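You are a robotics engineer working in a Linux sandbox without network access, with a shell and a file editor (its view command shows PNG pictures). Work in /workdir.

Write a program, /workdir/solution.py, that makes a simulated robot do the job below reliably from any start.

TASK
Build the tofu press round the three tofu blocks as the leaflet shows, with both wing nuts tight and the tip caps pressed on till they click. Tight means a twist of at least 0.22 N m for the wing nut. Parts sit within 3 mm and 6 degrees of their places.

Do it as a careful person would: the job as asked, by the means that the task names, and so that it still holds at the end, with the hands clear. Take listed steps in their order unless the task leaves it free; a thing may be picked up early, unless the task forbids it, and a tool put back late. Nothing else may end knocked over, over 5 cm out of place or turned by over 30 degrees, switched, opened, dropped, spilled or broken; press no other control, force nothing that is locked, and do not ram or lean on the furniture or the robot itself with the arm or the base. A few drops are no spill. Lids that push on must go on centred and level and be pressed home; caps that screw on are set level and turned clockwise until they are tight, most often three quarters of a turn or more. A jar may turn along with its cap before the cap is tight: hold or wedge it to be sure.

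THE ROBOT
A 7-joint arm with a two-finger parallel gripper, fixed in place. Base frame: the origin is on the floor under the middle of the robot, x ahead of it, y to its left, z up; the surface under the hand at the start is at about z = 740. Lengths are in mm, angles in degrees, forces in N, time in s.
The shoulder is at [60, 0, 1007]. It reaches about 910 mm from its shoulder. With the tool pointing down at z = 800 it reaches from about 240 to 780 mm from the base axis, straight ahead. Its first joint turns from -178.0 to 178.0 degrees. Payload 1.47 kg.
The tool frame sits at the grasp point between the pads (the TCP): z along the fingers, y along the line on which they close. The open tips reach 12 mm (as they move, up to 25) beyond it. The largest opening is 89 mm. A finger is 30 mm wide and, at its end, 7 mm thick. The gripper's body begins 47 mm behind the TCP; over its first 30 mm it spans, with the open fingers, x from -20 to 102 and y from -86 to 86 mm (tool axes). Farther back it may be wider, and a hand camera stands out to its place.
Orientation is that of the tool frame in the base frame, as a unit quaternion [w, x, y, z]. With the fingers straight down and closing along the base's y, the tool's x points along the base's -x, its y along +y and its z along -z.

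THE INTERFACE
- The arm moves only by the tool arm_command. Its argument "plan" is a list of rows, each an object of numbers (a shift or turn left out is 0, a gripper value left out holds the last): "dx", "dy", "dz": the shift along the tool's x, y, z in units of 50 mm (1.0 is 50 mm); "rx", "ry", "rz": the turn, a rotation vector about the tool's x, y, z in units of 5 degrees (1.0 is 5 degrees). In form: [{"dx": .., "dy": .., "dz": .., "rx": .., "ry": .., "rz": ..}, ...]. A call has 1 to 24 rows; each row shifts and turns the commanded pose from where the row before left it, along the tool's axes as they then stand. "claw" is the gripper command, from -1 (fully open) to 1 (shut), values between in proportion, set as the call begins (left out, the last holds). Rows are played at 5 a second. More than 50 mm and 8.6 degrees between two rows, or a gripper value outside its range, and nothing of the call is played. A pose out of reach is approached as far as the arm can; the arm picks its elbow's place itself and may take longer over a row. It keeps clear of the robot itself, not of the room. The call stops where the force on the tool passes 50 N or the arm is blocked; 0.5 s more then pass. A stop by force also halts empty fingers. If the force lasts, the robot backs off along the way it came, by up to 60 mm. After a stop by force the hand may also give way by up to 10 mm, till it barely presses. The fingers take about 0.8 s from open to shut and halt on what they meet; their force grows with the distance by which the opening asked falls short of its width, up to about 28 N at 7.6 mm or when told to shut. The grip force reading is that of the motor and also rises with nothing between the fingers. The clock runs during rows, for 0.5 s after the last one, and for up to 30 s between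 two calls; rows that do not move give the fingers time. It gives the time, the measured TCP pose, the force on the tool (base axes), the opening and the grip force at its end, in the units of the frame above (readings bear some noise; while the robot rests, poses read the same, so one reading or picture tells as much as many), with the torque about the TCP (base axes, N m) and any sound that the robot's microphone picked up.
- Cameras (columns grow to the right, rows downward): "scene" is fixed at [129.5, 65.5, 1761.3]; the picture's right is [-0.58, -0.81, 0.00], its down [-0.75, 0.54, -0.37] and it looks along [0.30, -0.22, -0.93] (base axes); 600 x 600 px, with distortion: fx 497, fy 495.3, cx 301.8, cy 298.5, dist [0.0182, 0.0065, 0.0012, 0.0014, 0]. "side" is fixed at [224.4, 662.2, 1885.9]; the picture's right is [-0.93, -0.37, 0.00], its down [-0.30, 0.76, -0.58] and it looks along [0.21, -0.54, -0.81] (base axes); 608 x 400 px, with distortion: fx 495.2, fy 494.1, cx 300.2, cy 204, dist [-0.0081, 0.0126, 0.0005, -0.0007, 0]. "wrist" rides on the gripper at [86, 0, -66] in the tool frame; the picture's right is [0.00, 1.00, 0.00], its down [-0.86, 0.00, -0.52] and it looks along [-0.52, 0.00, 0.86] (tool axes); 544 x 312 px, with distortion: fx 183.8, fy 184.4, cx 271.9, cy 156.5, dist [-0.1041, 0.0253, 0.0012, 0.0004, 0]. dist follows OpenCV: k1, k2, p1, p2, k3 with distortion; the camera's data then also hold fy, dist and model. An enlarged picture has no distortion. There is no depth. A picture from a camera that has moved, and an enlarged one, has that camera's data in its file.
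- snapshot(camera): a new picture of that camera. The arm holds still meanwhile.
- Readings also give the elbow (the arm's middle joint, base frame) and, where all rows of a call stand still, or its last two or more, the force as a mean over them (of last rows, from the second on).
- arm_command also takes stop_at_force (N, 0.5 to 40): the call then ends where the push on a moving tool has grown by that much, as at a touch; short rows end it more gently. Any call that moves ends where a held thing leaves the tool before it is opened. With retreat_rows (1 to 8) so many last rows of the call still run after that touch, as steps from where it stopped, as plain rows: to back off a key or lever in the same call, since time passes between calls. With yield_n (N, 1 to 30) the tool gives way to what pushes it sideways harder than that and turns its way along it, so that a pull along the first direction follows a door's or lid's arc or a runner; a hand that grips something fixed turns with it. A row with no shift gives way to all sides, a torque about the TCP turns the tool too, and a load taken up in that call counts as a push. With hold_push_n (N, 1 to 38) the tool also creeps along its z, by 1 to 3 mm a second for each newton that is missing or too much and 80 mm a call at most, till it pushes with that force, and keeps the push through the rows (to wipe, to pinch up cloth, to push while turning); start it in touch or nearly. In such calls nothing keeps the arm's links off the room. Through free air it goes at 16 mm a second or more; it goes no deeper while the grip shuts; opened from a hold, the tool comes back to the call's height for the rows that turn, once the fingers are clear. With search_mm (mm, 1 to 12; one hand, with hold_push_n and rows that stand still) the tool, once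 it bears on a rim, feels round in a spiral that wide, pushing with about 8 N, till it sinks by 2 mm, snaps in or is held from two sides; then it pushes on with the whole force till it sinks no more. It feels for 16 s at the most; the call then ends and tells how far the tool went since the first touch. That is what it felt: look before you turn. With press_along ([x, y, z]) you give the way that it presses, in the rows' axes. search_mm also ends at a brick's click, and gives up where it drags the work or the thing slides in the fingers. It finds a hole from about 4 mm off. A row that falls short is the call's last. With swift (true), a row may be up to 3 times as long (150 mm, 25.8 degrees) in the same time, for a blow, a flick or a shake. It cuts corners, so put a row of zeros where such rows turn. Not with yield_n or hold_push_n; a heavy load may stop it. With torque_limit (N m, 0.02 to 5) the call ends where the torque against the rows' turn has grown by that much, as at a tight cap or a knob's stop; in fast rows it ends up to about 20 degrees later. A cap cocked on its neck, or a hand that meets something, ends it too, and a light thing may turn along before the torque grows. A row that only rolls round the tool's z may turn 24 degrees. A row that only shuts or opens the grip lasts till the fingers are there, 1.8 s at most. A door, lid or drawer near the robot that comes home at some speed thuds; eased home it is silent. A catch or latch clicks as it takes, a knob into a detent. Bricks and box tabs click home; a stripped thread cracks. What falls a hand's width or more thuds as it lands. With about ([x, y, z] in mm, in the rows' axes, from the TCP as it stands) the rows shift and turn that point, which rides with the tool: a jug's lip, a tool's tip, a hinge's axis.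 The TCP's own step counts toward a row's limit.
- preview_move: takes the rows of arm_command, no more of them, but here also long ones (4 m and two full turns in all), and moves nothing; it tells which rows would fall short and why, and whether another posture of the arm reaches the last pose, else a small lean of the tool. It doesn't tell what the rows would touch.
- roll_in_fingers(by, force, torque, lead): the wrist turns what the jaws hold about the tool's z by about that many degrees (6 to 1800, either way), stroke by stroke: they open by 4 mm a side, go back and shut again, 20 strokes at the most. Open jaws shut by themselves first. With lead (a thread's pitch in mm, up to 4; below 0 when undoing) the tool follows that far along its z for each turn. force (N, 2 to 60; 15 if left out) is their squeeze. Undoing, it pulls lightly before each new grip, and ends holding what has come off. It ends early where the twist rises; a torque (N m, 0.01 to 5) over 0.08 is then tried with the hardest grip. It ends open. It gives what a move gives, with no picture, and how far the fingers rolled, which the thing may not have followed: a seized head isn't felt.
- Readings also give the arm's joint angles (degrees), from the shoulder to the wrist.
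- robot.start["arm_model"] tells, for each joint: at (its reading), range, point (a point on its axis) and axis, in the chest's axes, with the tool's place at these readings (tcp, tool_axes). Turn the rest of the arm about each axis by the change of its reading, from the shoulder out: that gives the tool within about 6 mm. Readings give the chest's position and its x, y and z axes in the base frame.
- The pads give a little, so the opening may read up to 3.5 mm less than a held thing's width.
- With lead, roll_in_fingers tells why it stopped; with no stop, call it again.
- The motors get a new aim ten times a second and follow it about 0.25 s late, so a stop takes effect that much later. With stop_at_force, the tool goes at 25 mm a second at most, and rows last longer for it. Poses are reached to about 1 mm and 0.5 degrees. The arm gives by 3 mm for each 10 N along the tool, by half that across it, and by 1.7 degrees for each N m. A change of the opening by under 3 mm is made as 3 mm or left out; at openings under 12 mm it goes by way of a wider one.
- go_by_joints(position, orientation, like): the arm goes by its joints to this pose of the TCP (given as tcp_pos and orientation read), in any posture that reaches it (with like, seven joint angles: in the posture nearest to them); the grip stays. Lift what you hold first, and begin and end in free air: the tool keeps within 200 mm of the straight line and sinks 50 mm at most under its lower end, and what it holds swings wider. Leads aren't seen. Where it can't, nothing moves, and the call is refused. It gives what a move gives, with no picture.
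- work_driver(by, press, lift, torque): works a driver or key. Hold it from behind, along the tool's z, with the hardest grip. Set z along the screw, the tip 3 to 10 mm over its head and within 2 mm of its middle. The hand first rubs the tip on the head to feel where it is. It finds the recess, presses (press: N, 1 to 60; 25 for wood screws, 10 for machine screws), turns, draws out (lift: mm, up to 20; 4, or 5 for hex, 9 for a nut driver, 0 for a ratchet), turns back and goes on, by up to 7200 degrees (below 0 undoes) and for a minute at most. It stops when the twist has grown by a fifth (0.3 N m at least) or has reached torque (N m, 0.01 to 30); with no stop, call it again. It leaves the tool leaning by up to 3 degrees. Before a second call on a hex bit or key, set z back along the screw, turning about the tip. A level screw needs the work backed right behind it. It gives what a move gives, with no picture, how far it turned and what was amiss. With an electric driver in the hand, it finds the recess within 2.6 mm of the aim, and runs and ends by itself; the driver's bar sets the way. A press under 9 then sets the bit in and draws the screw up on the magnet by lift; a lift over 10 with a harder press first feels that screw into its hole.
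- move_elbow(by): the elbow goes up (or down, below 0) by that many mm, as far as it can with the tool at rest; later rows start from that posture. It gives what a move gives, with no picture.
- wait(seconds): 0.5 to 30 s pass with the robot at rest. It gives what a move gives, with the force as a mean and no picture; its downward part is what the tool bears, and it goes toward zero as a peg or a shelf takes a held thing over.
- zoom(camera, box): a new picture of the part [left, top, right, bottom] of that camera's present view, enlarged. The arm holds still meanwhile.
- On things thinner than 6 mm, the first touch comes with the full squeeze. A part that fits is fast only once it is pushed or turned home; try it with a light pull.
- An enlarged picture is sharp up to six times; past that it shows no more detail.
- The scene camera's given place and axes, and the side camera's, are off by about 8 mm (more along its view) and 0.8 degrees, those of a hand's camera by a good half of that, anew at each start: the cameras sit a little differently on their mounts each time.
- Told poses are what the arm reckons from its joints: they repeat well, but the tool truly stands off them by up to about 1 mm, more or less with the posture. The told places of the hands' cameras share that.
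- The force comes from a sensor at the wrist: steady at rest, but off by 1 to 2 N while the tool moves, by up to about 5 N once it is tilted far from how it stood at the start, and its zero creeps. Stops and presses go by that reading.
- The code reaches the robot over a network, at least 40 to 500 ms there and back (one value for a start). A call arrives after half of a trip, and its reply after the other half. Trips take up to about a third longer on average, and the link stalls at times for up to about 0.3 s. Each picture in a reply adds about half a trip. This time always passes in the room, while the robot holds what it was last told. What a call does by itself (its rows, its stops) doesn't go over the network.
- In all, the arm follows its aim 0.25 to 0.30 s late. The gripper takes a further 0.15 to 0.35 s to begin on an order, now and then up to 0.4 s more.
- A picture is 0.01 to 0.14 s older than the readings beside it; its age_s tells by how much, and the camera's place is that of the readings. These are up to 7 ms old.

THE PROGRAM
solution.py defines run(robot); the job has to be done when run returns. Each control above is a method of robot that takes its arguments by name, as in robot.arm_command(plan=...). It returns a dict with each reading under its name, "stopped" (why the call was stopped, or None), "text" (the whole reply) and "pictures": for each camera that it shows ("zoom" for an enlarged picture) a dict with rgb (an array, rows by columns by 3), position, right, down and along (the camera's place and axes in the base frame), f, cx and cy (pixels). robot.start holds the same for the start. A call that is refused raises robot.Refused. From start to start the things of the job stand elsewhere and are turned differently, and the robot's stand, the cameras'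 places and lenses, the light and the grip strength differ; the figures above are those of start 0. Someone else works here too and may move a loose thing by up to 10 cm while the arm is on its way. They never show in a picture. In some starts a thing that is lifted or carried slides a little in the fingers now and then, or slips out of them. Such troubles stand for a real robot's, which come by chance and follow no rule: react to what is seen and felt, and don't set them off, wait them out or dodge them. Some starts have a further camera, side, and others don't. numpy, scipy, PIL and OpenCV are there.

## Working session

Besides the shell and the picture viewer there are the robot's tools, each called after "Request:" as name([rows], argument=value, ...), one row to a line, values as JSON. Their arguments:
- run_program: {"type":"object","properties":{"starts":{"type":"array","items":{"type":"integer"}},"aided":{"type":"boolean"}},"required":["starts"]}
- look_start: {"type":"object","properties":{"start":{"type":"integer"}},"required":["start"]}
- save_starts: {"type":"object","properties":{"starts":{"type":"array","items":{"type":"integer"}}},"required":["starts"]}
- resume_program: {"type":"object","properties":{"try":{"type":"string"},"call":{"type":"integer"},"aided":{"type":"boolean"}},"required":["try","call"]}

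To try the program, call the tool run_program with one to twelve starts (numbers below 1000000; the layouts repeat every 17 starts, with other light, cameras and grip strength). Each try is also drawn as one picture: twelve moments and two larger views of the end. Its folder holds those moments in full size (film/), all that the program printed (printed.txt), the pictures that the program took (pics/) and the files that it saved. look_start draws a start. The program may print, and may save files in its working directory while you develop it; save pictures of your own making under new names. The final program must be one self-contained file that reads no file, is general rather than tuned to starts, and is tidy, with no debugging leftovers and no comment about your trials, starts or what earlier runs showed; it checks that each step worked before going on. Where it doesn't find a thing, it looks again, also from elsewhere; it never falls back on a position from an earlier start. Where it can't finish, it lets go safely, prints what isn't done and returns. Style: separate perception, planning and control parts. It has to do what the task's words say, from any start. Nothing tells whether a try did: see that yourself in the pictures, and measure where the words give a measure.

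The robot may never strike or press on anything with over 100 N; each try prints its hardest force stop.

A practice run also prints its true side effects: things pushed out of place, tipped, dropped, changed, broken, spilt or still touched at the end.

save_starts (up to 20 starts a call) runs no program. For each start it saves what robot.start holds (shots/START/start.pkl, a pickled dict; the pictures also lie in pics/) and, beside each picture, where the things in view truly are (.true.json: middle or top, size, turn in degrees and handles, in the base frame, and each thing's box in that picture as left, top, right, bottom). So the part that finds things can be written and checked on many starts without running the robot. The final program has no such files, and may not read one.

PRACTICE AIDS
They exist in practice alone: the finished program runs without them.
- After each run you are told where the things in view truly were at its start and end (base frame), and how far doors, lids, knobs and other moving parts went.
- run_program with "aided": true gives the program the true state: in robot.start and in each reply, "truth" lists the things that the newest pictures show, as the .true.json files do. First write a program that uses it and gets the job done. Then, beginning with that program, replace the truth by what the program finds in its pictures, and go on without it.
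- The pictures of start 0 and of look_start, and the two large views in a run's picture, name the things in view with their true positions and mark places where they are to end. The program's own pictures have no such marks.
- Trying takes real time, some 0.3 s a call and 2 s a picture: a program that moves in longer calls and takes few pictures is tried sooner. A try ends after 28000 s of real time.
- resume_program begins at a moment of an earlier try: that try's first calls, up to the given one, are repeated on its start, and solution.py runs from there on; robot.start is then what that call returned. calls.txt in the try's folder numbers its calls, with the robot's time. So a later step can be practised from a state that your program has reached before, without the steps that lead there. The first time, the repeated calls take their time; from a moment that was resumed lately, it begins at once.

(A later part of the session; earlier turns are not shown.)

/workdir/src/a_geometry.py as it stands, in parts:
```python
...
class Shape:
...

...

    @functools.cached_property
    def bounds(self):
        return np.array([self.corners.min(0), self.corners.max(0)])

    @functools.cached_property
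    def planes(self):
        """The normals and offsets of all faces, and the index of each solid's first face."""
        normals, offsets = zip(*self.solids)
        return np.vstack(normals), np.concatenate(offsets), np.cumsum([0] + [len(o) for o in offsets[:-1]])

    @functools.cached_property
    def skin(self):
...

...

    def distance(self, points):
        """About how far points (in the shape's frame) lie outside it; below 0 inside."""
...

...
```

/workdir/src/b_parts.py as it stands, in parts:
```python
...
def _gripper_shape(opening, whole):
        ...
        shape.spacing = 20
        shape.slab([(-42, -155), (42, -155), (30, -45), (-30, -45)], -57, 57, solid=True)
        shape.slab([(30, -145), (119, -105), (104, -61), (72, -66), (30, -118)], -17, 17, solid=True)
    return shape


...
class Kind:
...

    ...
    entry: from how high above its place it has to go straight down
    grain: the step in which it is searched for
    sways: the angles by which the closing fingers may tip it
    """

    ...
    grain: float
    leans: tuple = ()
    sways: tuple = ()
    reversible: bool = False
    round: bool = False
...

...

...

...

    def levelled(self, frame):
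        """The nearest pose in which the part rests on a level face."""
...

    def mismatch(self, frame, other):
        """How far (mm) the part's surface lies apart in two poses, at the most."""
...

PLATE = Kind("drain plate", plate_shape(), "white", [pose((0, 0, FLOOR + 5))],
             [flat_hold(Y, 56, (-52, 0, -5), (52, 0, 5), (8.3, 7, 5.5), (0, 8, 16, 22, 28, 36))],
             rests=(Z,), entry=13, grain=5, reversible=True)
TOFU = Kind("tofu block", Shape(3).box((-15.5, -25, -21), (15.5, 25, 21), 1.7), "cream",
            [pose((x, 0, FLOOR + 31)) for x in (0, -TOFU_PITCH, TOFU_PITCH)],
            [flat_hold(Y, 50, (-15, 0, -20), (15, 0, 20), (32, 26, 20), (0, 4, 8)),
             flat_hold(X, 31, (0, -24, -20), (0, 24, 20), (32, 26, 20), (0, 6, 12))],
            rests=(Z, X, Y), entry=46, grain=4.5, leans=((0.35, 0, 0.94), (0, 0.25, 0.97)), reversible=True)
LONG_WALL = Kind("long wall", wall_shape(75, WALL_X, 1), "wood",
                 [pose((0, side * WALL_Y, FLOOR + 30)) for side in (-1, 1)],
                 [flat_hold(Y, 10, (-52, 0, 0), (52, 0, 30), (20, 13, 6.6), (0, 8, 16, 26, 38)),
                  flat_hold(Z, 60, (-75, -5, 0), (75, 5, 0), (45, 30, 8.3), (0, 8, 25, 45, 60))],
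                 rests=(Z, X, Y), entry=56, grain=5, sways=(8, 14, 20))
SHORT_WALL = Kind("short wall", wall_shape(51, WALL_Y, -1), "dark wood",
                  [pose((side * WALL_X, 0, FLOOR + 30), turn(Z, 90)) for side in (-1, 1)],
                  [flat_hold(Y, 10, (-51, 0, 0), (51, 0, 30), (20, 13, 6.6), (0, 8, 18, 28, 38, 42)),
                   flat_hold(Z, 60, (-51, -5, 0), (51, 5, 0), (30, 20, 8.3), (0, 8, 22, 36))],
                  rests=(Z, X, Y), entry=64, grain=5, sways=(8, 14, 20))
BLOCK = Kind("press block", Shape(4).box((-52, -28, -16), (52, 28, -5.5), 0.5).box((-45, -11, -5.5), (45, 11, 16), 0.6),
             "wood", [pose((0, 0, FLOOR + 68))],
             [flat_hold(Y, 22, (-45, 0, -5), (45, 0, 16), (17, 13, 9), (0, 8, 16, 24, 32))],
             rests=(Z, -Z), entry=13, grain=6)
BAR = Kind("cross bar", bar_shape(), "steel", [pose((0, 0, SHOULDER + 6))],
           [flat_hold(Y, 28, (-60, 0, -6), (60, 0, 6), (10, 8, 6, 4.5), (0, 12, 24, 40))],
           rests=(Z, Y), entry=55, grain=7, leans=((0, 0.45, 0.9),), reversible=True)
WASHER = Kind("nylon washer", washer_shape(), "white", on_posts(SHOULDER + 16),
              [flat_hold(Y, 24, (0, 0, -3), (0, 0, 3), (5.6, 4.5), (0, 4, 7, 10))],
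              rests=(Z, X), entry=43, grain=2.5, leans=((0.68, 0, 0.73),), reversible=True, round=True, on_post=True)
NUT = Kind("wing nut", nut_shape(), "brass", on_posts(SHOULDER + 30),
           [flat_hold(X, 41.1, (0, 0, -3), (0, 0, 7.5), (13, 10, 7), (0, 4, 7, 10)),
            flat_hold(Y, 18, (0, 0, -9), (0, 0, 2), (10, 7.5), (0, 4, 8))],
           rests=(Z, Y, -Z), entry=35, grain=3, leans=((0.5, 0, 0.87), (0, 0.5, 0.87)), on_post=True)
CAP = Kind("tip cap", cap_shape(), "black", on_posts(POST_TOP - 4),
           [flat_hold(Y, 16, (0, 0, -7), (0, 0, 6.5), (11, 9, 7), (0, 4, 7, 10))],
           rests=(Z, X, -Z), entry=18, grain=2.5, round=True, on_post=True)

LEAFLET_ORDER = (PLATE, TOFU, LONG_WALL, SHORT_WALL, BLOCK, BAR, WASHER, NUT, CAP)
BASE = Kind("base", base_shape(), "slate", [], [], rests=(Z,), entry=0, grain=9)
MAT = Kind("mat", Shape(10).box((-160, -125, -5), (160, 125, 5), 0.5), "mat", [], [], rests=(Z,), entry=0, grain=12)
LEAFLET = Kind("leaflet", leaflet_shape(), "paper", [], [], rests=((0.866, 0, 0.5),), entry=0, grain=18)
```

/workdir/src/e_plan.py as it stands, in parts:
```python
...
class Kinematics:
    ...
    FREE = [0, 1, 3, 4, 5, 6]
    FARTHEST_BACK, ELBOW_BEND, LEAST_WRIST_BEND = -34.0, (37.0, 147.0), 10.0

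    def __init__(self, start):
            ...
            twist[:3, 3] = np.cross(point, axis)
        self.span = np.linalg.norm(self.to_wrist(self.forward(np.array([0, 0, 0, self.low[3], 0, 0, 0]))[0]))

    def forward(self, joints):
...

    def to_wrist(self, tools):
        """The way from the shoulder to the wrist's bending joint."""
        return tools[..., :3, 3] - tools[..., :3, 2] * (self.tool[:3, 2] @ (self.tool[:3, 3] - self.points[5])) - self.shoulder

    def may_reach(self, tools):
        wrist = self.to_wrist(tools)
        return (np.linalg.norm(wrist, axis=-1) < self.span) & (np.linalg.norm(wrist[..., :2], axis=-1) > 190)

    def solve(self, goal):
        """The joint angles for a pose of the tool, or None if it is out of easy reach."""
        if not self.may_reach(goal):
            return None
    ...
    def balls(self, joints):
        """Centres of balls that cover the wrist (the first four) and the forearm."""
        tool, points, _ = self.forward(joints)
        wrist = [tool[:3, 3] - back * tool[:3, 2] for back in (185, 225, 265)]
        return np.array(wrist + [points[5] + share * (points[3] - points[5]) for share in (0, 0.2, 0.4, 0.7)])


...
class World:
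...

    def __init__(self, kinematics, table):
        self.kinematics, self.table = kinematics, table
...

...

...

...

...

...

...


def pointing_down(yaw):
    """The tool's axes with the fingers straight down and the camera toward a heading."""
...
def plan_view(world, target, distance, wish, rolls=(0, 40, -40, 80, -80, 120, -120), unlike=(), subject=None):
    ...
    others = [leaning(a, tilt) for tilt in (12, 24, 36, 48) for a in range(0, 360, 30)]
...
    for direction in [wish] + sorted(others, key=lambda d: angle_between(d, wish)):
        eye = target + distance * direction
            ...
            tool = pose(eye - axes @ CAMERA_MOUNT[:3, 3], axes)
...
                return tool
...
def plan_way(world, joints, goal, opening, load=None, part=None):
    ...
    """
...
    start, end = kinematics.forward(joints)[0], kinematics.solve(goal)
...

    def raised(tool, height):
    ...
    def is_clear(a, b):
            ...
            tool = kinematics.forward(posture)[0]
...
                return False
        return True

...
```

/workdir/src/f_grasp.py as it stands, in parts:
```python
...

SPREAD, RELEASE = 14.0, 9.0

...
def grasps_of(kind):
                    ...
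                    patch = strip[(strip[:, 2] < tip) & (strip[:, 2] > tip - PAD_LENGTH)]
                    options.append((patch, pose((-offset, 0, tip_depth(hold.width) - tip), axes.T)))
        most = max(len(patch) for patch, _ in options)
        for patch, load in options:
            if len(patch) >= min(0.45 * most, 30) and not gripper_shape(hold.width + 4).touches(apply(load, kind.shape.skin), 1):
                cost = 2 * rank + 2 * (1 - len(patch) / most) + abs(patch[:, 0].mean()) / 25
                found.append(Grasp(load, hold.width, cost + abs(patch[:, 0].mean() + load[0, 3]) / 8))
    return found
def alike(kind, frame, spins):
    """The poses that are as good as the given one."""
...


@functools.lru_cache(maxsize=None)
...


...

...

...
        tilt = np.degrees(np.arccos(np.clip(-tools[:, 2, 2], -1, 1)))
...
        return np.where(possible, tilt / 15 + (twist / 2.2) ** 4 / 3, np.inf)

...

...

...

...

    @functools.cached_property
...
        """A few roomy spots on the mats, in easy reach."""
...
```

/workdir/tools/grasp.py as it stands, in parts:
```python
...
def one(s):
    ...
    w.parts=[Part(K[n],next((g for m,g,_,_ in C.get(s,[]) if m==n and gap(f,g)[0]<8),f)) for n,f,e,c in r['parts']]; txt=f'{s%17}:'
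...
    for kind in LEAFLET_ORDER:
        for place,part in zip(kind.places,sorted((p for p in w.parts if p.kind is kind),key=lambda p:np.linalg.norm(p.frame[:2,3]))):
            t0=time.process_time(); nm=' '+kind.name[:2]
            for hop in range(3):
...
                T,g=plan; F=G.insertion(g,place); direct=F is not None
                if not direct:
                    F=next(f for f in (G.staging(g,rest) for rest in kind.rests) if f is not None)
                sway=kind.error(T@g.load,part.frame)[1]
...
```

```bash
cd /workdir && python3 - <<'E'
p='src/a_geometry.py'; s=open(p).read()
s=s.replace('''    def distance(self, points):''','''    @functools.cached_property
    def hull(self):
        """The skin, and points spread over the faces as well."""
        points, inside = [self.skin], grid(*[spaced(low, high, 6) for low, high in self.bounds.T])
        for normals, offsets in self.solids:
            beyond = inside @ normals.T - offsets
            near = np.abs(beyond.max(1) + 3) <= 3.01
            points.append((inside - normals[beyond.argmax(1)] * beyond.max(1, keepdims=True))[near])
        return np.vstack(points)

    def distance(self, points):''')
open(p,'w').write(s)

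p='src/e_plan.py'; s=open(p).read()
a=s.index('    def is_clear(self, shape, frame, margin, obstacles):'); b=s.index('def pointing_down')
s=s[:a].rstrip()+'''


class Relief:
    """A height map of all that stands on the table (but for one part), grown by a margin."""

    HALF_SIZE, ARM_RADIUS = 1150, 62.0

    def __init__(self, world, margin, without=None):
        self.world, self.obstacles, self.cell = world, world.obstacles(without), max(1.0, margin / 3)
        axis = np.arange(-self.HALF_SIZE, self.HALF_SIZE, self.cell) + self.cell / 2
        self.heights = np.full((len(axis), len(axis)), world.table + margin, np.float32)
        for shape, frame in self.obstacles:
            corners = apply(frame, shape.corners)
            window = tuple(slice(*np.searchsorted(axis, [v.min() - 1.4 * margin, v.max() + 1.4 * margin]))
                           for v in corners.T[:2])
            x, y = np.float32(axis[window[0], None]), np.float32(axis[window[1]])
            for normals, offsets in shape.solids:
                normals = normals @ frame[:3, :3].T
                top, bottom = np.inf, -np.inf
                for (a, b, c), d in zip((normals + 1e-5 * Z).tolist(), (offsets + margin + normals @ frame[:3, 3]).tolist()):
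                    height = (d - a * x) / c - b * y / c
                    top, bottom = (np.minimum(top, height), bottom) if c > 0 else (top, np.maximum(bottom, height))
                self.heights[window] = np.maximum(self.heights[window], np.where(top > bottom, top, 0))

    def clears(self, frames, points):
        """Whether points that are given in a frame (or in each of many frames) all lie above the relief."""
        x, y, z = np.moveaxis(np.float32(frames[..., :3, :3] @ points.T + frames[..., :3, 3:]), -2, 0)
        i, j = (np.clip((v + self.HALF_SIZE) / self.cell, 0, len(self.heights) - 1).astype(int) for v in (x, y))
        return (z > self.heights[i, j]).all(-1)

    def clears_arm(self, joints):
        balls = self.world.kinematics.balls(joints)
        return balls[:, 2].min() > self.world.table + self.ARM_RADIUS + 10 and not any(
            shape.touches(apply(inverse(frame), balls), self.ARM_RADIUS) for shape, frame in self.obstacles)

    def reaches(self, tool):
        """Whether the arm has a posture for a pose that keeps it clear."""
        joints = self.world.kinematics.solve(tool)
        return joints is not None and self.clears_arm(joints)


'''+s[b:]
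s=s.replace('''    ARM_RADIUS = 62.0

    def __init__(self, kinematics, table):''','''    def __init__(self, kinematics, table):''')
s=s.replace('''    obstacles = world.obstacles()
    for direction''','''    relief = Relief(world, 25)
    for direction''')
s=s.replace('''            if world.posture(tool, WIDEST, 25, obstacles) is not None:''','''            if relief.clears(tool, gripper_shape(WIDEST).skin) and relief.reaches(tool):''')
s=s.replace('''    kinematics, obstacles = world.kinematics, world.obstacles(part)
    start, end = kinematics.forward(joints)[0], kinematics.solve(goal)
    bodies = [(gripper_shape(opening), np.eye(4))] + ([(part.kind.shape, load)] if part else [])
''','''    kinematics, tight, wide = world.kinematics, Relief(world, 2, part), Relief(world, 20, part)
    start, end = kinematics.forward(joints)[0], kinematics.solve(goal)
    body = np.vstack([gripper_shape(opening).hull] + ([apply(load, part.kind.shape.hull)] if part else []))
''')
a=s.index('            margin = min(22.0'); b=s.index('        return True',a)
s=s[:a]+'''            away = min(np.abs(apply(tool - other, gripper_shape(opening).corners)).max() for other in (start, goal))
            if away > 12 and not ((wide if away > 70 else tight).clears(tool, body) and wide.clears_arm(posture)):
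                return False
'''+s[b:]
open(p,'w').write(s)

p='src/f_grasp.py'; s=open(p).read()
a=s.index('def awkwardness')
s=s[:a]+'''class GraspPlanner:
    """Plans the handling of one part in the world as it stands."""

    def __init__(self, world, part, margin=1.0):
        self.world, self.part, self.kind = world, part, part.kind
        self.relief = Relief(world, margin, part)

    def _costs(self, tools, width):
        """For each tool pose, a cost for leaning and for a twisted wrist; infinite where it is clearly out."""
        tilt = np.degrees(np.arccos(np.clip(-tools[:, 2, 2], -1, 1)))
        outward = self.world.kinematics.outward(tools[:, :3, 3])
        twist = np.arccos(np.clip((outward * unit(np.cross(Z, tools[:, :3, 1]))).sum(1), -1, 1))
        possible = (tilt < 92) & self.world.kinematics.may_reach(tools)
        possible[possible] = self.relief.clears(tools[possible], gripper_shape(width).corners)
        return np.where(possible, tilt / 15 + (twist / 2.2) ** 4 / 3, np.inf)

    def _has_room(self, tool, width, opening):
        """Whether the hand can come to a pose along its fingers and work them there."""
        steps = ((0, width), (0, opening), (10, opening), (22, opening), (35, opening))
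        return all(self.relief.clears(tool @ pose(-back * Z), gripper_shape(at).hull) for back, at in steps)

    def _reaches(self, tool, rise):
        return all(self.relief.reaches(at) for at in (shifted(tool, rise * Z), tool, tool @ pose(-35 * Z)))

    def _put(self, grasp, frames, rise):
        """The best of some poses at which the held part can be set down, or None."""
        tools = np.reshape(frames, (-1, 4, 4)) @ inverse(grasp.load)
        roomy = (i for i in by_cost(self._costs(tools, grasp.width))
                 if self._has_room(tools[i], grasp.width, grasp.width + RELEASE))
        return next((frames[i] for i in itertools.islice(roomy, 12) if self._reaches(tools[i], rise)), None)

    def insertion(self, grasp, place):
        """The pose at which the held part goes into its place in the press, or None."""
        return self._put(grasp, alike(self.kind, self.world.base @ place, self.kind.on_post), self.kind.entry + 4)

    @functools.cached_property
    def _spots(self):
        """A few roomy spots on the mats, in easy reach."""
        world, radius = self.world, self.kind.radius
        room = MAT.shape.bounds[1] - min(radius, 60) - 3
        spots = np.vstack([apply(frame, grid(spaced(-room[0], room[0], 15), spaced(-room[1], room[1], 15), [5]))
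                           for _, frame in world.mats])
        clearance = np.min([shape.distance(apply(inverse(frame), spots + 5 * Z))
                            for shape, frame in world.things(self.part) + world.fixtures], 0)
        reach = np.linalg.norm((spots - world.kinematics.shoulder)[:, :2], axis=1)
        chosen = []
        for i in np.argsort(0.1 * np.abs(reach - 540) - np.minimum(clearance, 75)):
            if clearance[i] > min(radius, 40) and all(np.linalg.norm(spots[i] - other) > 70 for other in chosen):
                chosen.append(spots[i])
        return chosen[:6]

    def staging(self, grasp, rest):
        """A pose on a free spot from which the held part settles with the given direction up, or None."""
        kind, frames = self.kind, []
        for up in kind.ups(rest):
            level = turn_between(up, Z)
            closing = level @ grasp.load[1, :3]
            if abs(closing[2]) > 0.4 or (level @ grasp.load[2, :3])[2] > 0.4:
                continue
            tipping = np.arctan2((kind.shape.corners @ level.T @ np.cross(Z, closing)).max(), kind.below(level))
            for share in (0, 0.5, -0.5, 1, -1):
                rotation = turn(closing, share * min(0.55 * np.degrees(tipping), 22)) @ level
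                frame = pose(kind.below(rotation) * Z, rotation)
                tool = frame @ inverse(grasp.load)
                if (apply(tool, gripper_shape(grasp.width).corners)[:, 2].min() > 1.2
                        and apply(tool, -185 * Z)[2] > Relief.ARM_RADIUS + 3):
                    frames += [pose(spot, turn(Z, yaw)) @ frame for spot in self._spots for yaw in range(0, 360, 30)]
                    break
        return self._put(grasp, frames, 25)

    def pick(self, place):
        """A tool pose and a grasp with which the part can be built in, or else be set down more handily."""
        kind, frame, grasps = self.kind, self.part.frame, grasps_of(self.kind)
        sways = [0] + [side * angle for angle in kind.sways for side in (-1, 1) if frame[2, 2] > 0.9]
        pivot = pose((0, 0, kind.shape.bounds[1, 2] - 6))
        starts = [(twin, abs(angle) / 2) for angle in sways
                  for twin in alike(kind, frame @ pivot @ pose(rotation=turn(X, angle)) @ inverse(pivot), kind.round)]
        holds, widths = np.array([inverse(grasp.load) for grasp in grasps]), np.array([grasp.width for grasp in grasps])
        costs = np.add.outer([cost for _, cost in starts], [grasp.cost for grasp in grasps])
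        for (start, _), row in zip(starts, costs):
            for width in set(widths):
                row[widths == width] += self._costs(start @ holds[widths == width], width)

        def search(rest, put):
            tilt = np.degrees(np.arccos(np.clip(-holds[:, :3, 2] @ kind.ups(rest).T, -1, 1))).min(1)
            total = costs + np.where((tilt < 112) & (np.abs(holds[:, :3, 1] @ rest) < 0.3), tilt / 12, np.inf)
            failed, patience = set(), 250
            for i, j in zip(*np.unravel_index(by_cost(total.ravel())[:6000], total.shape)):
                tool, grasp = starts[i][0] @ holds[j], grasps[j]
                if patience and j not in failed and self._has_room(tool, grasp.width, grasp.width + SPREAD + 2):
                    if put(grasp) is None:
                        failed.add(j)
                    elif self._reaches(tool, 25):
                        return tool, grasp
                    else:
                        patience -= 1
            return None

        plan = search(Z, functools.partial(self.insertion, place=place))
        for rest in kind.rests[:kind.resting(frame) + 1]:
            plan = plan or search(rest, functools.partial(self.staging, rest=rest))
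        return plan


def by_cost(costs):
    """The indices of the finite costs, the least first."""
    return np.argsort(costs, kind="stable")[:np.isfinite(costs).sum()]
'''
s=s.replace('''    return [frame @ twin @ pose(rotation=turn(Z, a)) for twin in kind.twins() for a in range(0, 180, 15 if spins else 180)]''',
'''    return frame @ _turns_alike(kind, spins)


@functools.lru_cache(maxsize=None)
def _turns_alike(kind, spins):
    return np.array([twin @ pose(rotation=turn(Z, a)) for twin in kind.twins() for a in range(0, 180, 15 if spins else 180)])''')
open(p,'w').write(s)

p='src/b_parts.py'; s=open(p).read()
a=s.index('    def levelled('); b=s.index('    def mismatch(')
s=s[:a]+'''    def ups(self, rest):
        """The directions in the part that are as good as a given one."""
        return np.unique([np.round(twin[:3, :3] @ rest, 3) + 0 for twin in self.twins()], axis=0)

    def squared(self, frame):
        """The same pose of a round part, with its y level."""
        return frame @ pose(rotation=turn(Z, heading(frame[2, :3]) * self.round))

    def resting(self, frame):
        """The index of the rest that comes nearest to a pose."""
        return int(np.argmax([(self.ups(rest) @ self.squared(frame)[2, :3]).max() for rest in self.rests]))

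    def levelled(self, frame):
        """The nearest pose in which the part rests on a level face."""
        ups = self.ups(self.rests[self.resting(frame)]) @ self.squared(frame)[:3, :3].T
        return pose(frame[:3, 3], turn_between(ups[ups[:, 2].argmax()], Z) @ frame[:3, :3])

'''+s[b:]
s=s.replace("(0, 6, 11, 18, 26, 34, 42)","(0, 8, 18, 28, 38, 42)")
open(p,'w').write(s)

p='tools/grasp.py'; s=open(p).read()
s=s.replace("plan=plan_pick(w,part,place)","G=GraspPlanner(w,part); plan=G.pick(place)").replace("plan_insertion(w,part,g,place)","G.insertion(g,place)").replace("sp=free_spots(w,part); ","").replace("plan_staging(w,part,g,rest,sp)","G.staging(g,rest)")
s=s.replace("    for kind in LEAFLET_ORDER:\n        for place","""    for p in w.parts:
        L=p.kind.levelled(p.frame)
        if gap(L,p.frame)[1]<4.5: L[2,3]=w.ground(L[:3,3])+p.kind.below(L)+8*(p.kind is BAR); p.frame=L if abs(L[2,3]-p.frame[2,3])<3 else p.frame
        p.frame=p.kind.squared(p.frame)
    for kind in LEAFLET_ORDER:
        for place""").replace("range(4)","range(3)").replace("a>3 or b>3 or abs(g.load[0,3])>3 or not direct","a>12 or b>12 or sway>2 or not direct").replace("txt+=' '+kind.name[:2]","nm=' '+kind.name[:2]").replace("txt+=' NONE!!'","txt+=nm+'NONE!!'").replace('txt+=f"({a','txt+=nm+f"({a').replace("if t>1: txt+=f'[","if t>2: txt+=nm+f'[").replace("'STAGE'","'S'")
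open(p,'w').write(s)
E
cd tools && time python3 grasp.py
```

```text
0: to(10>10 x-0 w31)S to(30>30 x-0)S sh(60>60 x-0) sh(60>60 x-0) crNONE!! cr[2s] wi(17>0 x-0)
1: to(20>20 x-4)S lo(13>10 x-38 sway8) sh(0>0 x-0)S sh(0>0 x-0)S sh(0>0 x-0)S sh(0>0 x-0)S sh(0>0 x-0)S sh(0>0 x-0)S
2: dr(0>0 x-0)S dr(0>0 x-0)S dr(0>0 x-0)S to(15>15 x-0 w31) to(0>0 x-0)S to(0>0 x-0)S to(0>0 x-0)S sh(60>60 x-0) sh(60>60 x-0) ny(40>5 x-10)S ny(0>0 x-0)S ny(0>0 x-0)S ny[3s] wi(26>20 x-7) ti(15>15 x-0)
3: to(10>10 x-12 w31)S toNONE!! lo(8>0 x-0 sway8) sh(0>0 x-0)S sh(0>0 x-0)S sh(0>0 x-0)S sh(0>0 x-0)S sh(0>0 x-0)S sh(0>0 x-0)S nyNONE!!
4: to(12>20 x-6 w31) to(20>20 x-4)S toNONE!! sh(70>70 x-8) sh(60>60 x-0) crNONE!!
5: to(14>15 x8) sh(70>70 x-0) sh(0>0 x-0)S sh(0>0 x-0)S sh(0>0 x-0)S ny(28>2 x7)S wiNONE!! wi[2s]
6: to(16>20 x-0 w31)S to(30>30 x-0 w31)S sh(0>0 x-0)S sh(0>0 x-0)S sh(0>0 x-0)S sh[2s] sh(60>60 x-0 sway8) wi(15>15 x-0)
7: to(9>20 x-12 w31)S to(20>20 x-0 w31)S lo(9>5 x-38 sway8) sh(0>0 x-0)S sh(0>0 x-0)S sh(0>0 x-0)S sh(0>0 x-0)S sh(0>0 x-0)S sh(0>0 x-0)S tiNONE!!
8: to(30>30 x-6 w31)S to(15>15 x8) sh(60>60 x-0) sh(60>60 x-0) pr(39>45 x16) crNONE!! cr[2s]
9: to(45>45 x-4)S toNONE!! to[2s] sh(10>10 x-0)S sh(0>0 x-0)S sh(0>0 x-0)S sh(0>0 x-0)S sh(0>0 x-0)S sh(0>0 x-0)S crNONE!! cr[2s] ny(30>5 x-0) tiNONE!!
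11: to(15>15 x-4)S to(30>30 x-0)S sh(60>60 x-0 sway8) sh(61>60 x-0 sway14) cr(26>0 x-0)
12: to(5>5 x-4)S to(30>30 x-0 w31)S sh(60>60 x-0) sh(60>60 x-0) ny(0>0 x-0)S ny(0>0 x-0)S ny(0>0 x-0)S wiNONE!!
13: to(15>15 x-0) to(25>45 x4)S to(46>50 x-4)S lo(9>5 x-26 sway8) sh(0>0 x-0)S sh(0>0 x-0)S sh(0>0 x-0)S sh[2s] sh(60>60 x-0 sway8) pr(16>5 x-0) cr(27>0 x-0) ny(31>10 x-0) wi(5>16 x-7)S wi(0>90 x-4)
14: to(20>50 x-8)S to(30>40 x4)S to(45>35 x4)S sh(60>60 x-0) sh(60>60 x-0 sway8) wi(44>80 x8 w18)
15: to(10>5 x-0 w31)S sh(61>60 x-0 sway14) sh(0>0 x-0)S sh(0>0 x-0)S sh(0>0 x-0)S sh[2s] nyNONE!! tiNONE!! ti[2s]
16: to(20>20 x-4)S to(45>45 x-0 w31)S lo(21>5 x-26 sway20) loNONE!! sh(60>60 x-0) sh(30>30 x-0)S sh(70>70 x8 sway8)
real	0m38.638s
user	1m10.009s
sys	0m0.249s
```

```bash
cd /workdir && python3 - <<'E'
p='src/b_parts.py'; s=open(p).read()
s=s.replace('''        shape.slab([(-42, -155), (42, -155), (30, -45), (-30, -45)], -57, 57, solid=True)
''','''        shape.box((-22, -57, -77), (22, 57, -45.5))
        shape.slab([(-42, -155), (42, -155), (33, -75), (-33, -75)], -57, 57, solid=True)
''')
s=s.replace("(20, 13, 6.6)","(20, 12, 8)").replace("(0, 8, 18, 28, 38, 42)","(0, 9, 19, 30, 38)")
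s=s.replace("entry=56, grain=5, sways=(8, 14, 20))","entry=56, grain=5, slides=(0, 2.2, 4, 6), sways=(8, 14, 20))")
s=s.replace("entry=64, grain=5, sways=(8, 14, 20))","entry=64, grain=5, slides=(0, 5, 10, 14, 16), sways=(8, 14, 20))")
s=s.replace("entry=43, grain=2.5,","entry=43, grain=2.5, slides=(0, 3, 8, 16, 24),\n             ")
s=s.replace("entry=35, grain=3,","entry=35, grain=3, slides=(8, 13, 18),")
s=s.replace('''    leans: tuple = ()
''','''    slides: tuple = (0,)
    leans: tuple = ()
''').replace('''    grain: the step in which it is searched for
''','''    grain: the step in which it is searched for
    slides: heights above its place at which it is guided well enough to be let go
''')
open(p,'w').write(s)
p='src/f_grasp.py'; s=open(p).read()
s=s.replace('''        return self._put(grasp, alike(self.kind, self.world.base @ place, self.kind.on_post), self.kind.entry + 4)
''','''        kind, goal = self.kind, self.world.base @ place
        frames = (self._put(grasp, alike(kind, shifted(goal, height * Z), kind.on_post), kind.entry + 4 - height)
                  for height in kind.slides)
        return next((frame for frame in frames if frame is not None), None)
''')
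open(p,'w').write(s)
p='tools/grasp.py'; s=open(p).read()
s=s.replace("if plan is None: txt+=nm+'NONE!!'; break","if plan is None: txt+=nm+'NONE!!'; pickle.dump((w,part,place),open(f'/tmp/none_{s%17}_{kind.name[:2]}.pkl','wb')); break")
s=s.replace("                if direct: break","                if direct: break\n                if hop==2: pickle.dump((w,part,place),open(f'/tmp/none_{s%17}_{kind.name[:2]}.pkl','wb'))")
open(p,'w').write(s)
E
cat > tools/why.py <<'E'
from load import *
from f_grasp import *
import collections
for f in sys.argv[1:] or sorted(glob.glob('/tmp/none_*.pkl')):
    w,part,place=pickle.load(open(f,'rb')); G=GraspPlanner(w,part); k=part.kind; c=collections.Counter(); ex=None
    for tw in alike(k,part.frame,k.round):
        for g in grasps_of(k):
            T=tw@inverse(g.load)
            if T[2,2]>0: continue
            if not w.kinematics.may_reach(T): c['far']+=1
            elif not np.isfinite(G._costs(T[None],g.width)[0]) or not G._has_room(T,g.width,g.width+SPREAD+2): c['room']+=1
            elif c['ik']+c['arm']+c['ok']>400: pass
            elif w.kinematics.solve(T) is None: c['ik']+=1
            elif not G._reaches(T,25): c['arm']+=1
            else: c['ok']+=1
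    near=sorted((round(float(s.distance(apply(inverse(fr),apply(part.frame,k.shape.skin))).min())),next((q.name for q in LEAFLET_ORDER+(BASE,MAT,LEAFLET) if len(q.shape.edges)==len(s.edges)),'?')[:6]) for s,fr in w.obstacles(part))[:3]
    print(f[10:-4],part.frame[:3,3],part.frame[2,:3],dict(c),near,'leaf',round(LEAFLET.shape.distance(apply(inverse(w.fixtures[0][1]),w.base[None,:3,3]))[0]))
E
cd tools && rm -f /tmp/none_*; python3 grasp.py | sed 's/ x-\?[0-9]*//g'; python3 why.py
```

```text
0: to(10>10 w31)S to(30>30)S crNONE!! cr[2s] wi(17>0)
1: to(20>20)S lo(17>15 sway8)
2: dr(0>0)S dr(0>0)S dr(0>0)S to(15>15 w31) to(0>0)S to(0>0)S to(0>0)S sh(30>30) ny(35>80) ny[8s] wi(22>15) ti(15>15)
3: to(10>10 w31)S toNONE!! lo(8>0 sway8) nyNONE!!
4: to(12>20 w31) to(20>20)S toNONE!! crNONE!!
5: to(14>15) ny(28>20) wiNONE!! wi[2s]
6: to(16>20 w31)S to(30>30 w31)S wi(15>15)
7: to(9>20 w31)S to(20>20 w31)S lo(20>20) tiNONE!!
8: to(30>30 w31)S to(15>15) pr(39>45) crNONE!! cr[2s] ny[2s]
9: to(45>45)S toNONE!! to[2s] crNONE!! cr[2s] ny(30>5) tiNONE!!
11: to(15>15)S to(30>30)S cr(26>0)
12: to(5>5)S to(30>30 w31)S ny[2s] wiNONE!!
13: to(15>15) to(25>45)S to(46>50)S lo(15>15) pr(16>5) cr(27>0) ny(31>10) wi(5>16)S wi(0>90)
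14: to(20>50)S to(30>40)S to(45>35)S wi(9>45 w18)
15: to(10>5 w31)S nyNONE!! ny[2s] tiNONE!! ti[2s]
16: to(20>20)S to(45>45 w31)S lo(22>10 sway20) loNONE!! sh(30>30)
0_cr [299.53 175.53 759.39] [0.07 0.45 0.89] {'room': 286, 'ik': 399, 'far': 432, 'ok': 2} [(1, 'mat'), (81, 'base'), (120, 'long w')] leaf 133
12_wi [ 465.2  -449.69  749.04] [-0.23  0.97 -0.01] {'far': 542, 'room': 946} [(5, 'mat'), (66, 'tip ca'), (276, 'leafle')] leaf 197
15_ny [ 238.02 -280.78  751.24] [ 0.65 -0.    0.76] {'room': 14408, 'ok': 2, 'ik': 304, 'far': 1428} [(1, 'mat'), (85, 'wing n'), (88, 'tip ca')] leaf 133
15_ti [ 317.15 -207.23  758.  ] [ 0. -0.  1.] {'far': 1182, 'room': 7486, 'ok': 76, 'ik': 325} [(0, 'mat'), (114, 'base'), (138, 'short ')] leaf 133
16_lo [276. 798. 780.] [0. 0. 1.] {'far': 1772, 'room': 318} [(0, 'mat'), (110, 'short '), (170, 'short ')] leaf 1766
2_dr [ 307.03 -372.67  755.  ] [0. 0. 1.] {'far': 280, 'ok': 202, 'room': 152, 'ik': 196, 'arm': 3} [(0, 'mat'), (23, 'wing n'), (24, 'tip ca')] leaf 180
2_to [ 525.65 -267.09  771.  ] [0. 0. 1.] {'ik': 42, 'room': 934, 'far': 414, 'arm': 54, 'ok': 305} [(0, 'mat'), (54, 'press '), (64, 'nylon ')] leaf 180
3_ny [491.3   55.85 751.75] [0.68 0.   0.73] {'room': 14574, 'far': 1458, 'arm': 74, 'ik': 22} [(0, 'mat'), (51, 'wing n'), (162, 'tip ca')] leaf 159
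3_to [881.83 182.92 761.  ] [-0.  0.  1.] {'far': 2588, 'room': 274, 'ok': 18} [(19, 'mat'), (52, 'leafle'), (67, 'press ')] leaf 159
4_cr [152.02 361.95 752.93] [0.01 0.45 0.89] {'room': 1220, 'far': 32} [(-5, 'mat'), (226, '?'), (226, 'base')] leaf 145
4_to [867.98 296.64 761.  ] [-0. -0.  1.] {'far': 2548, 'room': 332} [(69, 'leafle'), (132, 'mat'), (216, 'base')] leaf 145
5_wi [ 315.92 -233.61  760.  ] [-0.  0.  1.] {'ik': 347, 'room': 918, 'ok': 41, 'arm': 13, 'far': 120} [(0, 'mat'), (44, 'wing n'), (84, 'tip ca')] leaf 147
7_ti [569.44 -24.57 747.68] [ 1. -0. -0.] {'room': 8426, 'far': 3662, 'ok': 3, 'arm': 2, 'ik': 3} [(-1, 'mat'), (280, 'base'), (304, 'short ')] leaf 229
8_cr [345.62 195.2  761.75] [0.11 0.34 0.93] {'ik': 401, 'room': 244} [(0, 'mat'), (141, 'base'), (165, 'short ')] leaf 246
9_cr [336.88 127.47 764.  ] [0. 0. 1.] {'ik': 379, 'room': 192, 'ok': 17, 'arm': 5} [(8, 'mat'), (93, 'base'), (132, 'long w')] leaf 155
9_ti [ 463.58 -598.24  747.58] [ 1. -0.  0.] {'far': 8006, 'room': 4090} [(5, 'mat'), (274, 'base'), (279, 'leafle')] leaf 155
9_to [ 728.53 -482.38  761.  ] [0. 0. 1.] {'far': 2460, 'room': 296, 'ik': 108, 'arm': 16} [(86, 'mat'), (126, 'leafle'), (139, 'base')] leaf 155
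```

```bash
cd /workdir && python3 - <<'E'
p='src/b_parts.py'; s=open(p).read()
a=s.index('PLATE = Kind('); b=s.index('LEAFLET_ORDER =')
s=s[:a]+'''PLATE = Kind("drain plate", plate_shape(), "white", [pose((0, 0, FLOOR + 5))],
             [flat_hold(Y, 56, (-52, 0, -5), (52, 0, 5), (8.3, 7, 5.5), (0, 8, 16, 22, 28, 36))],
             rests=(Z,), entry=13, grain=5, reversible=True)
TOFU = Kind("tofu block", Shape(3).box((-15.5, -25, -21), (15.5, 25, 21), 1.7), "cream",
            [pose((x, 0, FLOOR + 31)) for x in (0, -TOFU_PITCH, TOFU_PITCH)],
            [flat_hold(Y, 50, (-15, 0, -20), (15, 0, 20), (32, 26, 20), (0, 4, 8, 12)),
             flat_hold(X, 31, (0, -24, -20), (0, 24, 20), (32, 26, 20), (0, 6, 12)),
             flat_hold(Z, 42, (-15, -24, 0), (15, 24, 0), (32, 26, 20), (0, 6, 12))],
            rests=(Z, X, Y), entry=46, grain=4.5, leans=((0.35, 0, 0.94), (0, 0.25, 0.97)), reversible=True)
LONG_WALL = Kind("long wall", wall_shape(75, WALL_X, 1), "wood",
                 [pose((0, side * WALL_Y, FLOOR + 30)) for side in (-1, 1)],
                 [flat_hold(Y, 10, (-52, 0, 0), (52, 0, 30), (20, 12, 8), (0, 8, 16, 26, 38)),
                  flat_hold(Z, 60, (-75, -5, 0), (75, 5, 0), (45, 30, 8.3), (0, 8, 25, 45, 60))],
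                 rests=(Z, X, Y), entry=56, grain=5, slides=(0, 2.2, 4, 6))
SHORT_WALL = Kind("short wall", wall_shape(51, WALL_Y, -1), "dark wood",
                  [pose((side * WALL_X, 0, FLOOR + 30), turn(Z, 90)) for side in (-1, 1)],
                  [flat_hold(Y, 10, (-51, 0, 0), (51, 0, 30), (20, 12, 8), (0, 9, 19, 30, 38)),
                   flat_hold(Z, 60, (-51, -5, 0), (51, 5, 0), (30, 20, 8.3), (0, 8, 22, 36))],
                  rests=(Z, X, Y), entry=64, grain=5, slides=(0, 5, 10, 14, 16))
BLOCK = Kind("press block", Shape(4).box((-52, -28, -16), (52, 28, -5.5), 0.5).box((-45, -11, -5.5), (45, 11, 16), 0.6),
             "wood", [pose((0, 0, FLOOR + 68))],
             [flat_hold(Y, 22, (-45, 0, -5), (45, 0, 16), (17, 13, 9), (0, 8, 16, 24, 32))],
             rests=(Z, -Z), entry=13, grain=6)
BAR = Kind("cross bar", bar_shape(), "steel", [pose((0, 0, SHOULDER + 6))],
           [flat_hold(Y, 28, (-80, 0, -6), (80, 0, 6), (10, 8, 6, 4.5), (0, 12, 24, 40, 60))],
           rests=(Z, Y), entry=55, grain=7, leans=((0, 0.45, 0.9),), reversible=True)
WASHER = Kind("nylon washer", washer_shape(), "white", on_posts(SHOULDER + 16),
              [flat_hold(Y, 24, (0, 0, -3), (0, 0, 3), (5.6, 4.5, 3.2, 2), (0, 4, 7, 10))],
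              rests=(Z, X), entry=43, grain=2.5, slides=(0, 3, 8, 16, 24), leans=((0.68, 0, 0.73),),
              reversible=True, round=True, on_post=True)
NUT = Kind("wing nut", nut_shape(), "brass", on_posts(SHOULDER + 30),
           [flat_hold(X, 41.1, (0, 0, -3), (0, 0, 7.5), (13, 10, 7, 4, 2), (0, 4, 7, 10)),
            flat_hold(Y, 18, (0, 0, -9), (0, 0, 2), (10, 7.5, 4), (0, 4, 8)),
            flat_hold(Z, 20, (-12, 0, 0), (12, 0, 0), (7, 4), (0,))],
           rests=(Z, Y, -Z), entry=35, grain=3, slides=(8, 13, 18), leans=((0.5, 0, 0.87), (0, 0.5, 0.87)), on_post=True)
CAP = Kind("tip cap", cap_shape(), "black", on_posts(POST_TOP - 4),
           [flat_hold(Y, 16, (0, 0, -7), (0, 0, 6.5), (11, 9, 6.5, 4.5, 2.5), (0, 4, 7, 10)),
            flat_hold(Z, 16, (-5, -5, 0), (5, 5, 0), (11, 8, 5), (0, 4, 8))],
           rests=(Z, X, -Z), entry=18, grain=2.5, round=True, on_post=True)

'''+s[b:]
s=s.replace("    sways: tuple = ()\n","").replace("    sways: the angles by which the closing fingers may tip it\n","")
open(p,'w').write(s)
p='src/e_plan.py'; s=open(p).read()
s=s.replace("(37.0, 147.0)","(37.0, 163.0)")
open(p,'w').write(s)
p='src/f_grasp.py'; s=open(p).read()
a=s.index('    def pick(self, place):'); b=s.index('def by_cost')
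s=s[:a]+'''    def _approaches(self, skews):
        """The tool poses for all grasps, each also askew by pairs of angles; their grasps' indices and costs."""
        grasps, found = grasps_of(self.kind), []
        holds, widths = np.array([inverse(grasp.load) for grasp in grasps]), np.array([grasp.width for grasp in grasps])
        starts = alike(self.kind, self.kind.squared(self.part.frame), self.kind.round)
        for start, width, (tip, spin) in itertools.product(starts, np.unique(widths), skews):
            chosen = np.flatnonzero(widths == width)
            tools = start @ holds[chosen]
            pivots = tools[:, :3, 3] + 18 * tools[:, :3, 2]
            tools[:, :3, :3] = turn(Z, spin) @ turn(np.cross(Z, tools[0, :3, 1]), tip) @ tools[:, :3, :3]
            tools[:, :3, 3] = pivots - 18 * tools[:, :3, 2]
            costs = self._costs(tools, width) + [grasps[i].cost for i in chosen] + abs(tip) / 3 + abs(spin) / 6
            found.append([values[np.isfinite(costs)] for values in (tools, chosen, costs)])
        return [np.concatenate(values) for values in zip(*found)]

    def _search(self, approaches, spread, rest, put):
        """The best approach whose grasp lets the part be put down with the given direction up."""
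        kind, grasps, (tools, chosen, costs) = self.kind, grasps_of(self.kind), approaches
        axes = np.array([grasp.load[:3, :3] for grasp in grasps])
        tilt = np.degrees(np.arccos(np.clip(-axes[:, 2] @ kind.ups(rest).T, -1, 1))).min(1)
        costs = costs + np.where((tilt < 112) & (np.abs(axes[:, 1] @ rest) < 0.3), tilt / 12, np.inf)[chosen]
        put, tries = functools.lru_cache(maxsize=None)(put), 0
        for i in by_cost(costs)[:4000]:
            tool, grasp = tools[i], grasps[chosen[i]]
            points = apply(inverse(tool) @ self.part.frame, kind.shape.skin)
            between = (np.abs(points[:, 0]) < PAD_HALF_WIDTH + 2) & (points[:, 2] < tip_depth(grasp.width) + 1)
            opening = min(WIDEST, 2 * np.abs(points[between, 1]).max(initial=grasp.width / 2) + spread)
            if self._has_room(tool, grasp.width, opening + 2) and put(grasp) is not None:
                if self._reaches(tool, LIFT):
                    return tool, grasp, opening
                tries += 1
                if tries > 200:
                    break
        return None

    def pick(self, place):
        """A tool pose, grasp and opening with which the part can be built in, or else be set down more handily.

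        Where the fingers can't come square to it, they may tip or spin it a little as they close.
        """
        kind = self.kind
        puts = [(Z, functools.partial(self.insertion, place=place))]
        puts += [(rest, functools.partial(self.staging, rest=rest)) for rest in kind.rests[:kind.resting(self.part.frame) + 1]]
        angles = [side * angle for angle in (8, 14, 20, 25) for side in (-1, 1)]
        for skews in ([(0, 0)], [(angle, 0) for angle in angles] + [(0, angle) for angle in angles if kind.radius < 40]):
            approaches = self._approaches(skews)
            for (rest, put), spread in itertools.product(puts, SPREADS):
                plan = self._search(approaches, spread, rest, put)
                if plan:
                    return plan
        return None


'''+s[b:]
s=s.replace("SPREAD, RELEASE = 14.0, 9.0","SPREADS, RELEASE, LIFT = (14.0, 7.0), 9.0, 25.0")
s=s.replace('''                    options.append((patch, pose((-offset, 0, tip_depth(hold.width) - tip), axes.T)))
        most = max(len(patch) for patch, _ in options)
        for patch, load in options:
            if len(patch) >= min(0.45 * most, 30) and''','''                    options.append((patch, depth, pose((-offset, 0, tip_depth(hold.width) - tip), axes.T)))
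        most = max(len(option[0]) for option in options)
        for patch, depth, load in options:
            if len(patch) >= min(0.35 * most, 30) and''').replace("+ abs(patch[:, 0].mean()) / 25\n","+ 8 / depth + abs(patch[:, 0].mean()) / 25\n")
open(p,'w').write(s)
p='tools/grasp.py'; s=open(p).read()
s=s.replace("T,g=plan","T,g,_=plan").replace("if t>2","if t>4")
open(p,'w').write(s)
p='tools/why.py'; s=open(p).read()
s=s.replace("SPREAD+2","9")
open(p,'w').write(s)
E
cd tools && rm -f /tmp/none_*; python3 grasp.py | sed 's/ x-\?[0-9]*//g'; python3 why.py
```

```text
0: to(10>10 w31)S to(30>30)S crNONE!! cr[6s] wi(17>0)
1: to(30>30) lo(14>0 sway14)
2: ny(40>85) ny[12s] wi(17>5)
3: to(10>10 w31)S to(60>60 w31)S lo(30>30)S ny(33>10)
4: to(12>20 w31) to(30>30) toNONE!! cr(7>0 sway20)
5: to(14>15) ny(17>30)
6: to(16>20 w31)S to(30>30 w31)S
7: to(9>20 w31)S to(20>20 w31)S lo(20>20) ti(20>20)S ti(5>85)
8: to(30>30 w31)S pr(39>45) cr(17>5 sway8)
9: to(45>45)S to(45>45 sway8 w31)S to[5s] ny(30>5) ti(15>15)S ti(0>90)
11: to(20>20) to(30>30) cr(26>0)
12: to(15>15) to(30>30 w31)S wi(8>85)
13: to(15>15) to(25>45)S to(46>50)S lo(15>15) pr(16>5) cr(27>0) ny(41>0) wi(0>90)
14: to(20>50)S to(30>40)S to(45>35)S wi(7>30 w18)
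15: to(10>5 w31)S ny(41>0)
16: to(30>30) to(45>45 w31)S lo(22>10 sway20) loNONE!! sh(30>30)
0_cr [299.53 175.53 759.39] [0.07 0.45 0.89] {'arm': 36, 'room': 290, 'ok': 24, 'ik': 341, 'far': 556} [(1, 'mat'), (81, 'base'), (120, 'long w')] leaf 133
16_lo [276. 798. 780.] [0. 0. 1.] {'far': 1772, 'room': 318} [(0, 'mat'), (110, 'short '), (170, 'short ')] leaf 1766
4_to [867.98 296.64 761.  ] [-0. -0.  1.] {'far': 4564, 'room': 332} [(69, 'leafle'), (132, 'mat'), (216, 'base')] leaf 145
```

```bash
cd /workdir/tools && sed -i 's/(32, 26, 20), (0, 4, 8, 12))/(32, 26, 20), (0, 4, 8))/' ../src/b_parts.py && cat > /tmp/w2.py <<'E'
import sys; sys.path.insert(0,'/workdir/tools')
from load import *
from f_grasp import *
import collections
for f in sorted(glob.glob('/tmp/none_*.pkl')):
    w,part,place=pickle.load(open(f,'rb')); part.kind=next(k for k in LEAFLET_ORDER if k.name==part.kind.name); G=GraspPlanner(w,part); k=part.kind; gs=grasps_of(k); print(f)
    for sk in [(a,0) for a in (-25,-14,0,14,25)]+[(0,a) for a in (-25,-14,14,25) if k is TOFU]:
        T,ch,co=G._approaches([sk]); c=collections.Counter(); ex=''
        for i in by_cost(co)[:300]:
            g=gs[ch[i]]
            if not G._has_room(T[i],g.width,g.width+14): c['room']+=1
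            elif w.kinematics.solve(T[i]) is None: c['ik']+=1
            elif not G._reaches(T[i],25): c['reach']+=1; ex=ex or [w.kinematics.solve(a) for a in (T[i],shifted(T[i],25*Z),T[i]@pose(-35*Z))]
            elif G.insertion(g,place) is None: c['stage' if G.staging(g,Z) is not None else 'noput']+=1
            else: c['ok']+=1
        print(sk,len(T),dict(c),ex)
    print(len(G._spots))
    if k is TOFU: print(apply(w.fixtures[0][1],LEAFLET.shape.corners))
E
python3 /tmp/w2.py
```

```text
/tmp/none_0_cr.pkl
(-25, 0) 650 {'ik': 194, 'ok': 106} 
(-14, 0) 800 {'ik': 270, 'reach': 6, 'ok': 18, 'room': 6} [array([ 47.76,  -7.74,   0.  , 162.73, -45.96,  32.59, 162.16]), None, array([ 52.6 , -15.28,   0.  , 162.68, -37.21,  39.8 , 156.59])]
(0, 0) 732 {'ik': 276, 'room': 18, 'reach': 4, 'ok': 2} [array([ 58.54,  -4.8 ,   0.  , 162.54, -65.25,  39.34,  13.88]), None, None]
(14, 0) 796 {'ik': 274, 'reach': 6, 'ok': 18, 'room': 2} [array([ 47.78,  -7.73,   0.  , 162.73, -45.96,  32.59, -17.82]), None, array([ 52.62, -15.27,   0.  , 162.68, -37.21,  39.8 , -23.39])]
(25, 0) 658 {'ik': 194, 'ok': 106} 
6
/tmp/none_16_lo.pkl
(-25, 0) 0 {} 
(-14, 0) 0 {} 
(0, 0) 0 {} 
(14, 0) 0 {} 
(25, 0) 0 {} 
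6
/tmp/none_4_to.pkl
(-25, 0) 24 {'room': 6, 'ik': 16, 'reach': 2} [array([ 21.36,  75.91,   0.  ,  47.12,  46.  ,  10.34, 161.63]), array([ 21.21,  71.99,   0.  ,  50.46,  44.19,  10.84, 163.39]), None]
(-14, 0) 22 {'ik': 16, 'room': 6} 
(0, 0) 36 {'room': 36} 
(14, 0) 52 {'ik': 16, 'room': 36} 
(25, 0) 54 {'room': 22, 'ik': 16, 'reach': 16} [array([ 21.37,  75.91,   0.  ,  47.13,  46.  ,  10.34, -18.37]), array([ 21.21,  71.99,   0.  ,  50.46,  44.19,  10.84, -16.61]), None]
(0, -25) 0 {} 
(0, -14) 0 {} 
(0, 14) 122 {'room': 116, 'ik': 6} 
(0, 25) 98 {'reach': 16, 'ik': 64, 'room': 18} [array([ 20.87,  71.27,   0.  ,  54.05,  40.27,  13.44, -48.23]), array([ 20.67,  67.77,   0.  ,  56.56,  38.13,  14.31, -46.14]), array([ 21.19,  61.68,   0.  ,  66.65,  49.41,  11.11, -57.38])]
6
[[ 749.48  311.93  746.06]
 [ 921.82  492.42  744.22]
 [ 854.27  422.28 1004.6 ]
 [ 444.27  603.35  745.38]
 [ 616.61  783.84  743.53]
 [ 549.06  713.7  1003.92]]
```

```bash
cd /workdir && python3 - <<'E'
p='src/e_plan.py'; s=open(p).read()
s=s.replace("(37.0, 163.0)","(37.0, 172.0)")
s=s.replace('''        self.span = np.linalg.norm(self.to_wrist(self.forward(np.array([0, 0, 0, self.low[3], 0, 0, 0]))[0]))
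''','''        wrist = apply(inverse(self.tool), self.points[5])
        self.wrist_aside, self.wrist_behind = np.linalg.norm(wrist[:2]), -wrist[2]
        self.spans = [np.linalg.norm(self.forward(bend * np.eye(7)[3])[1][5] - self.shoulder) for bend in self.ELBOW_BEND]
''')
a=s.index('    def to_wrist('); b=s.index('    def solve(')
s=s[:a]+'''    def to_wrist(self, tools):
        return tools[..., :3, 3] - self.wrist_behind * tools[..., :3, 2] - self.shoulder

    def may_reach(self, tools):
        """A quick test for one pose or many: whether the wrist is neither too near nor too far."""
        wrist = self.to_wrist(tools)
        aside = np.linalg.norm(np.cross(wrist, tools[..., :3, 2]), axis=-1)
        straight = np.hypot((wrist * tools[..., :3, 2]).sum(-1), aside - self.wrist_aside)
        return (straight < self.spans[0]) & (straight > self.spans[1]) & (np.linalg.norm(wrist[..., :2], axis=-1) > 190)

'''+s[b:]
s=s.replace('''    HALF_SIZE, ARM_RADIUS = 1150, 62.0
''','''    HALF_SIZE, WRIST_RADIUS, ARM_RADIUS = 1150, 47.0, 62.0
''')
s=s.replace('''        balls = self.world.kinematics.balls(joints)
        return balls[:, 2].min() > self.world.table + self.ARM_RADIUS + 10 and not any(
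            shape.touches(apply(inverse(frame), balls), self.ARM_RADIUS) for shape, frame in self.obstacles)
''','''        groups = zip(self.world.kinematics.balls(joints), (self.WRIST_RADIUS, self.ARM_RADIUS))
        return not any(balls[:, 2].min() < self.world.table + radius + 10
                       or any(shape.touches(apply(inverse(frame), balls), radius) for shape, frame in self.obstacles)
                       for balls, radius in groups)
''')
s=s.replace('''        """Centres of balls that cover the wrist (the first four) and the forearm."""''','''        """Centres of the balls that cover the wrist, and of those that cover the forearm."""''')
s=s.replace('''        wrist = [tool[:3, 3] - back * tool[:3, 2] for back in (185, 225, 265)]
        return np.array(wrist + [points[5] + share * (points[3] - points[5]) for share in (0, 0.2, 0.4, 0.7)])
''','''        return (tool[:3, 3] - np.outer((185, 225, 265), tool[:3, 2]),
                points[5] + np.outer((0, 0.2, 0.4, 0.7), points[3] - points[5]))
''')
open(p,'w').write(s)
p='src/f_grasp.py'; s=open(p).read()
s=s.replace("Relief.ARM_RADIUS + 3","Relief.WRIST_RADIUS + 3")
open(p,'w').write(s)
E
cd tools && rm -f /tmp/none_*; python3 grasp.py | sed 's/ x-\?[0-9]*//g'; python3 /tmp/w2.py
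```

```text
0: cr(32>15) wi(17>0)
1:
2: ny(11>45) wi(17>5)
3: to(45>45 w31)S ny(33>10)
4: to(33>30 sway14 w31)S cr(7>0 sway20)
5: to(15>5) ny(17>30)
6: to(12>20) to(15>15 w31)S
7: to(4>15 w31)S to(10>10 w31)S ti(20>20)S ti(30>60)
8: to(20>20 w31)S cr(23>5)
9: to(45>35)S to(30>30 w31)S ny(30>5) ti(5>5)S ti(0>90)
11: to(15>15) cr(26>0)
12: to(15>15 w31)S wi(8>85)
13: to(10>30)S to(21>45)S pr(15>0) cr(27>0) ny(41>0) wi(0>90)
14: to(0>80)S to(30>40)S to(45>35)S wi(17>20 w18)
15: to(15>0) ny(41>0)
16: to(30>30 w31)S to(5>5 w31)S lo(45>45)S lo(25>5 sway25)
```

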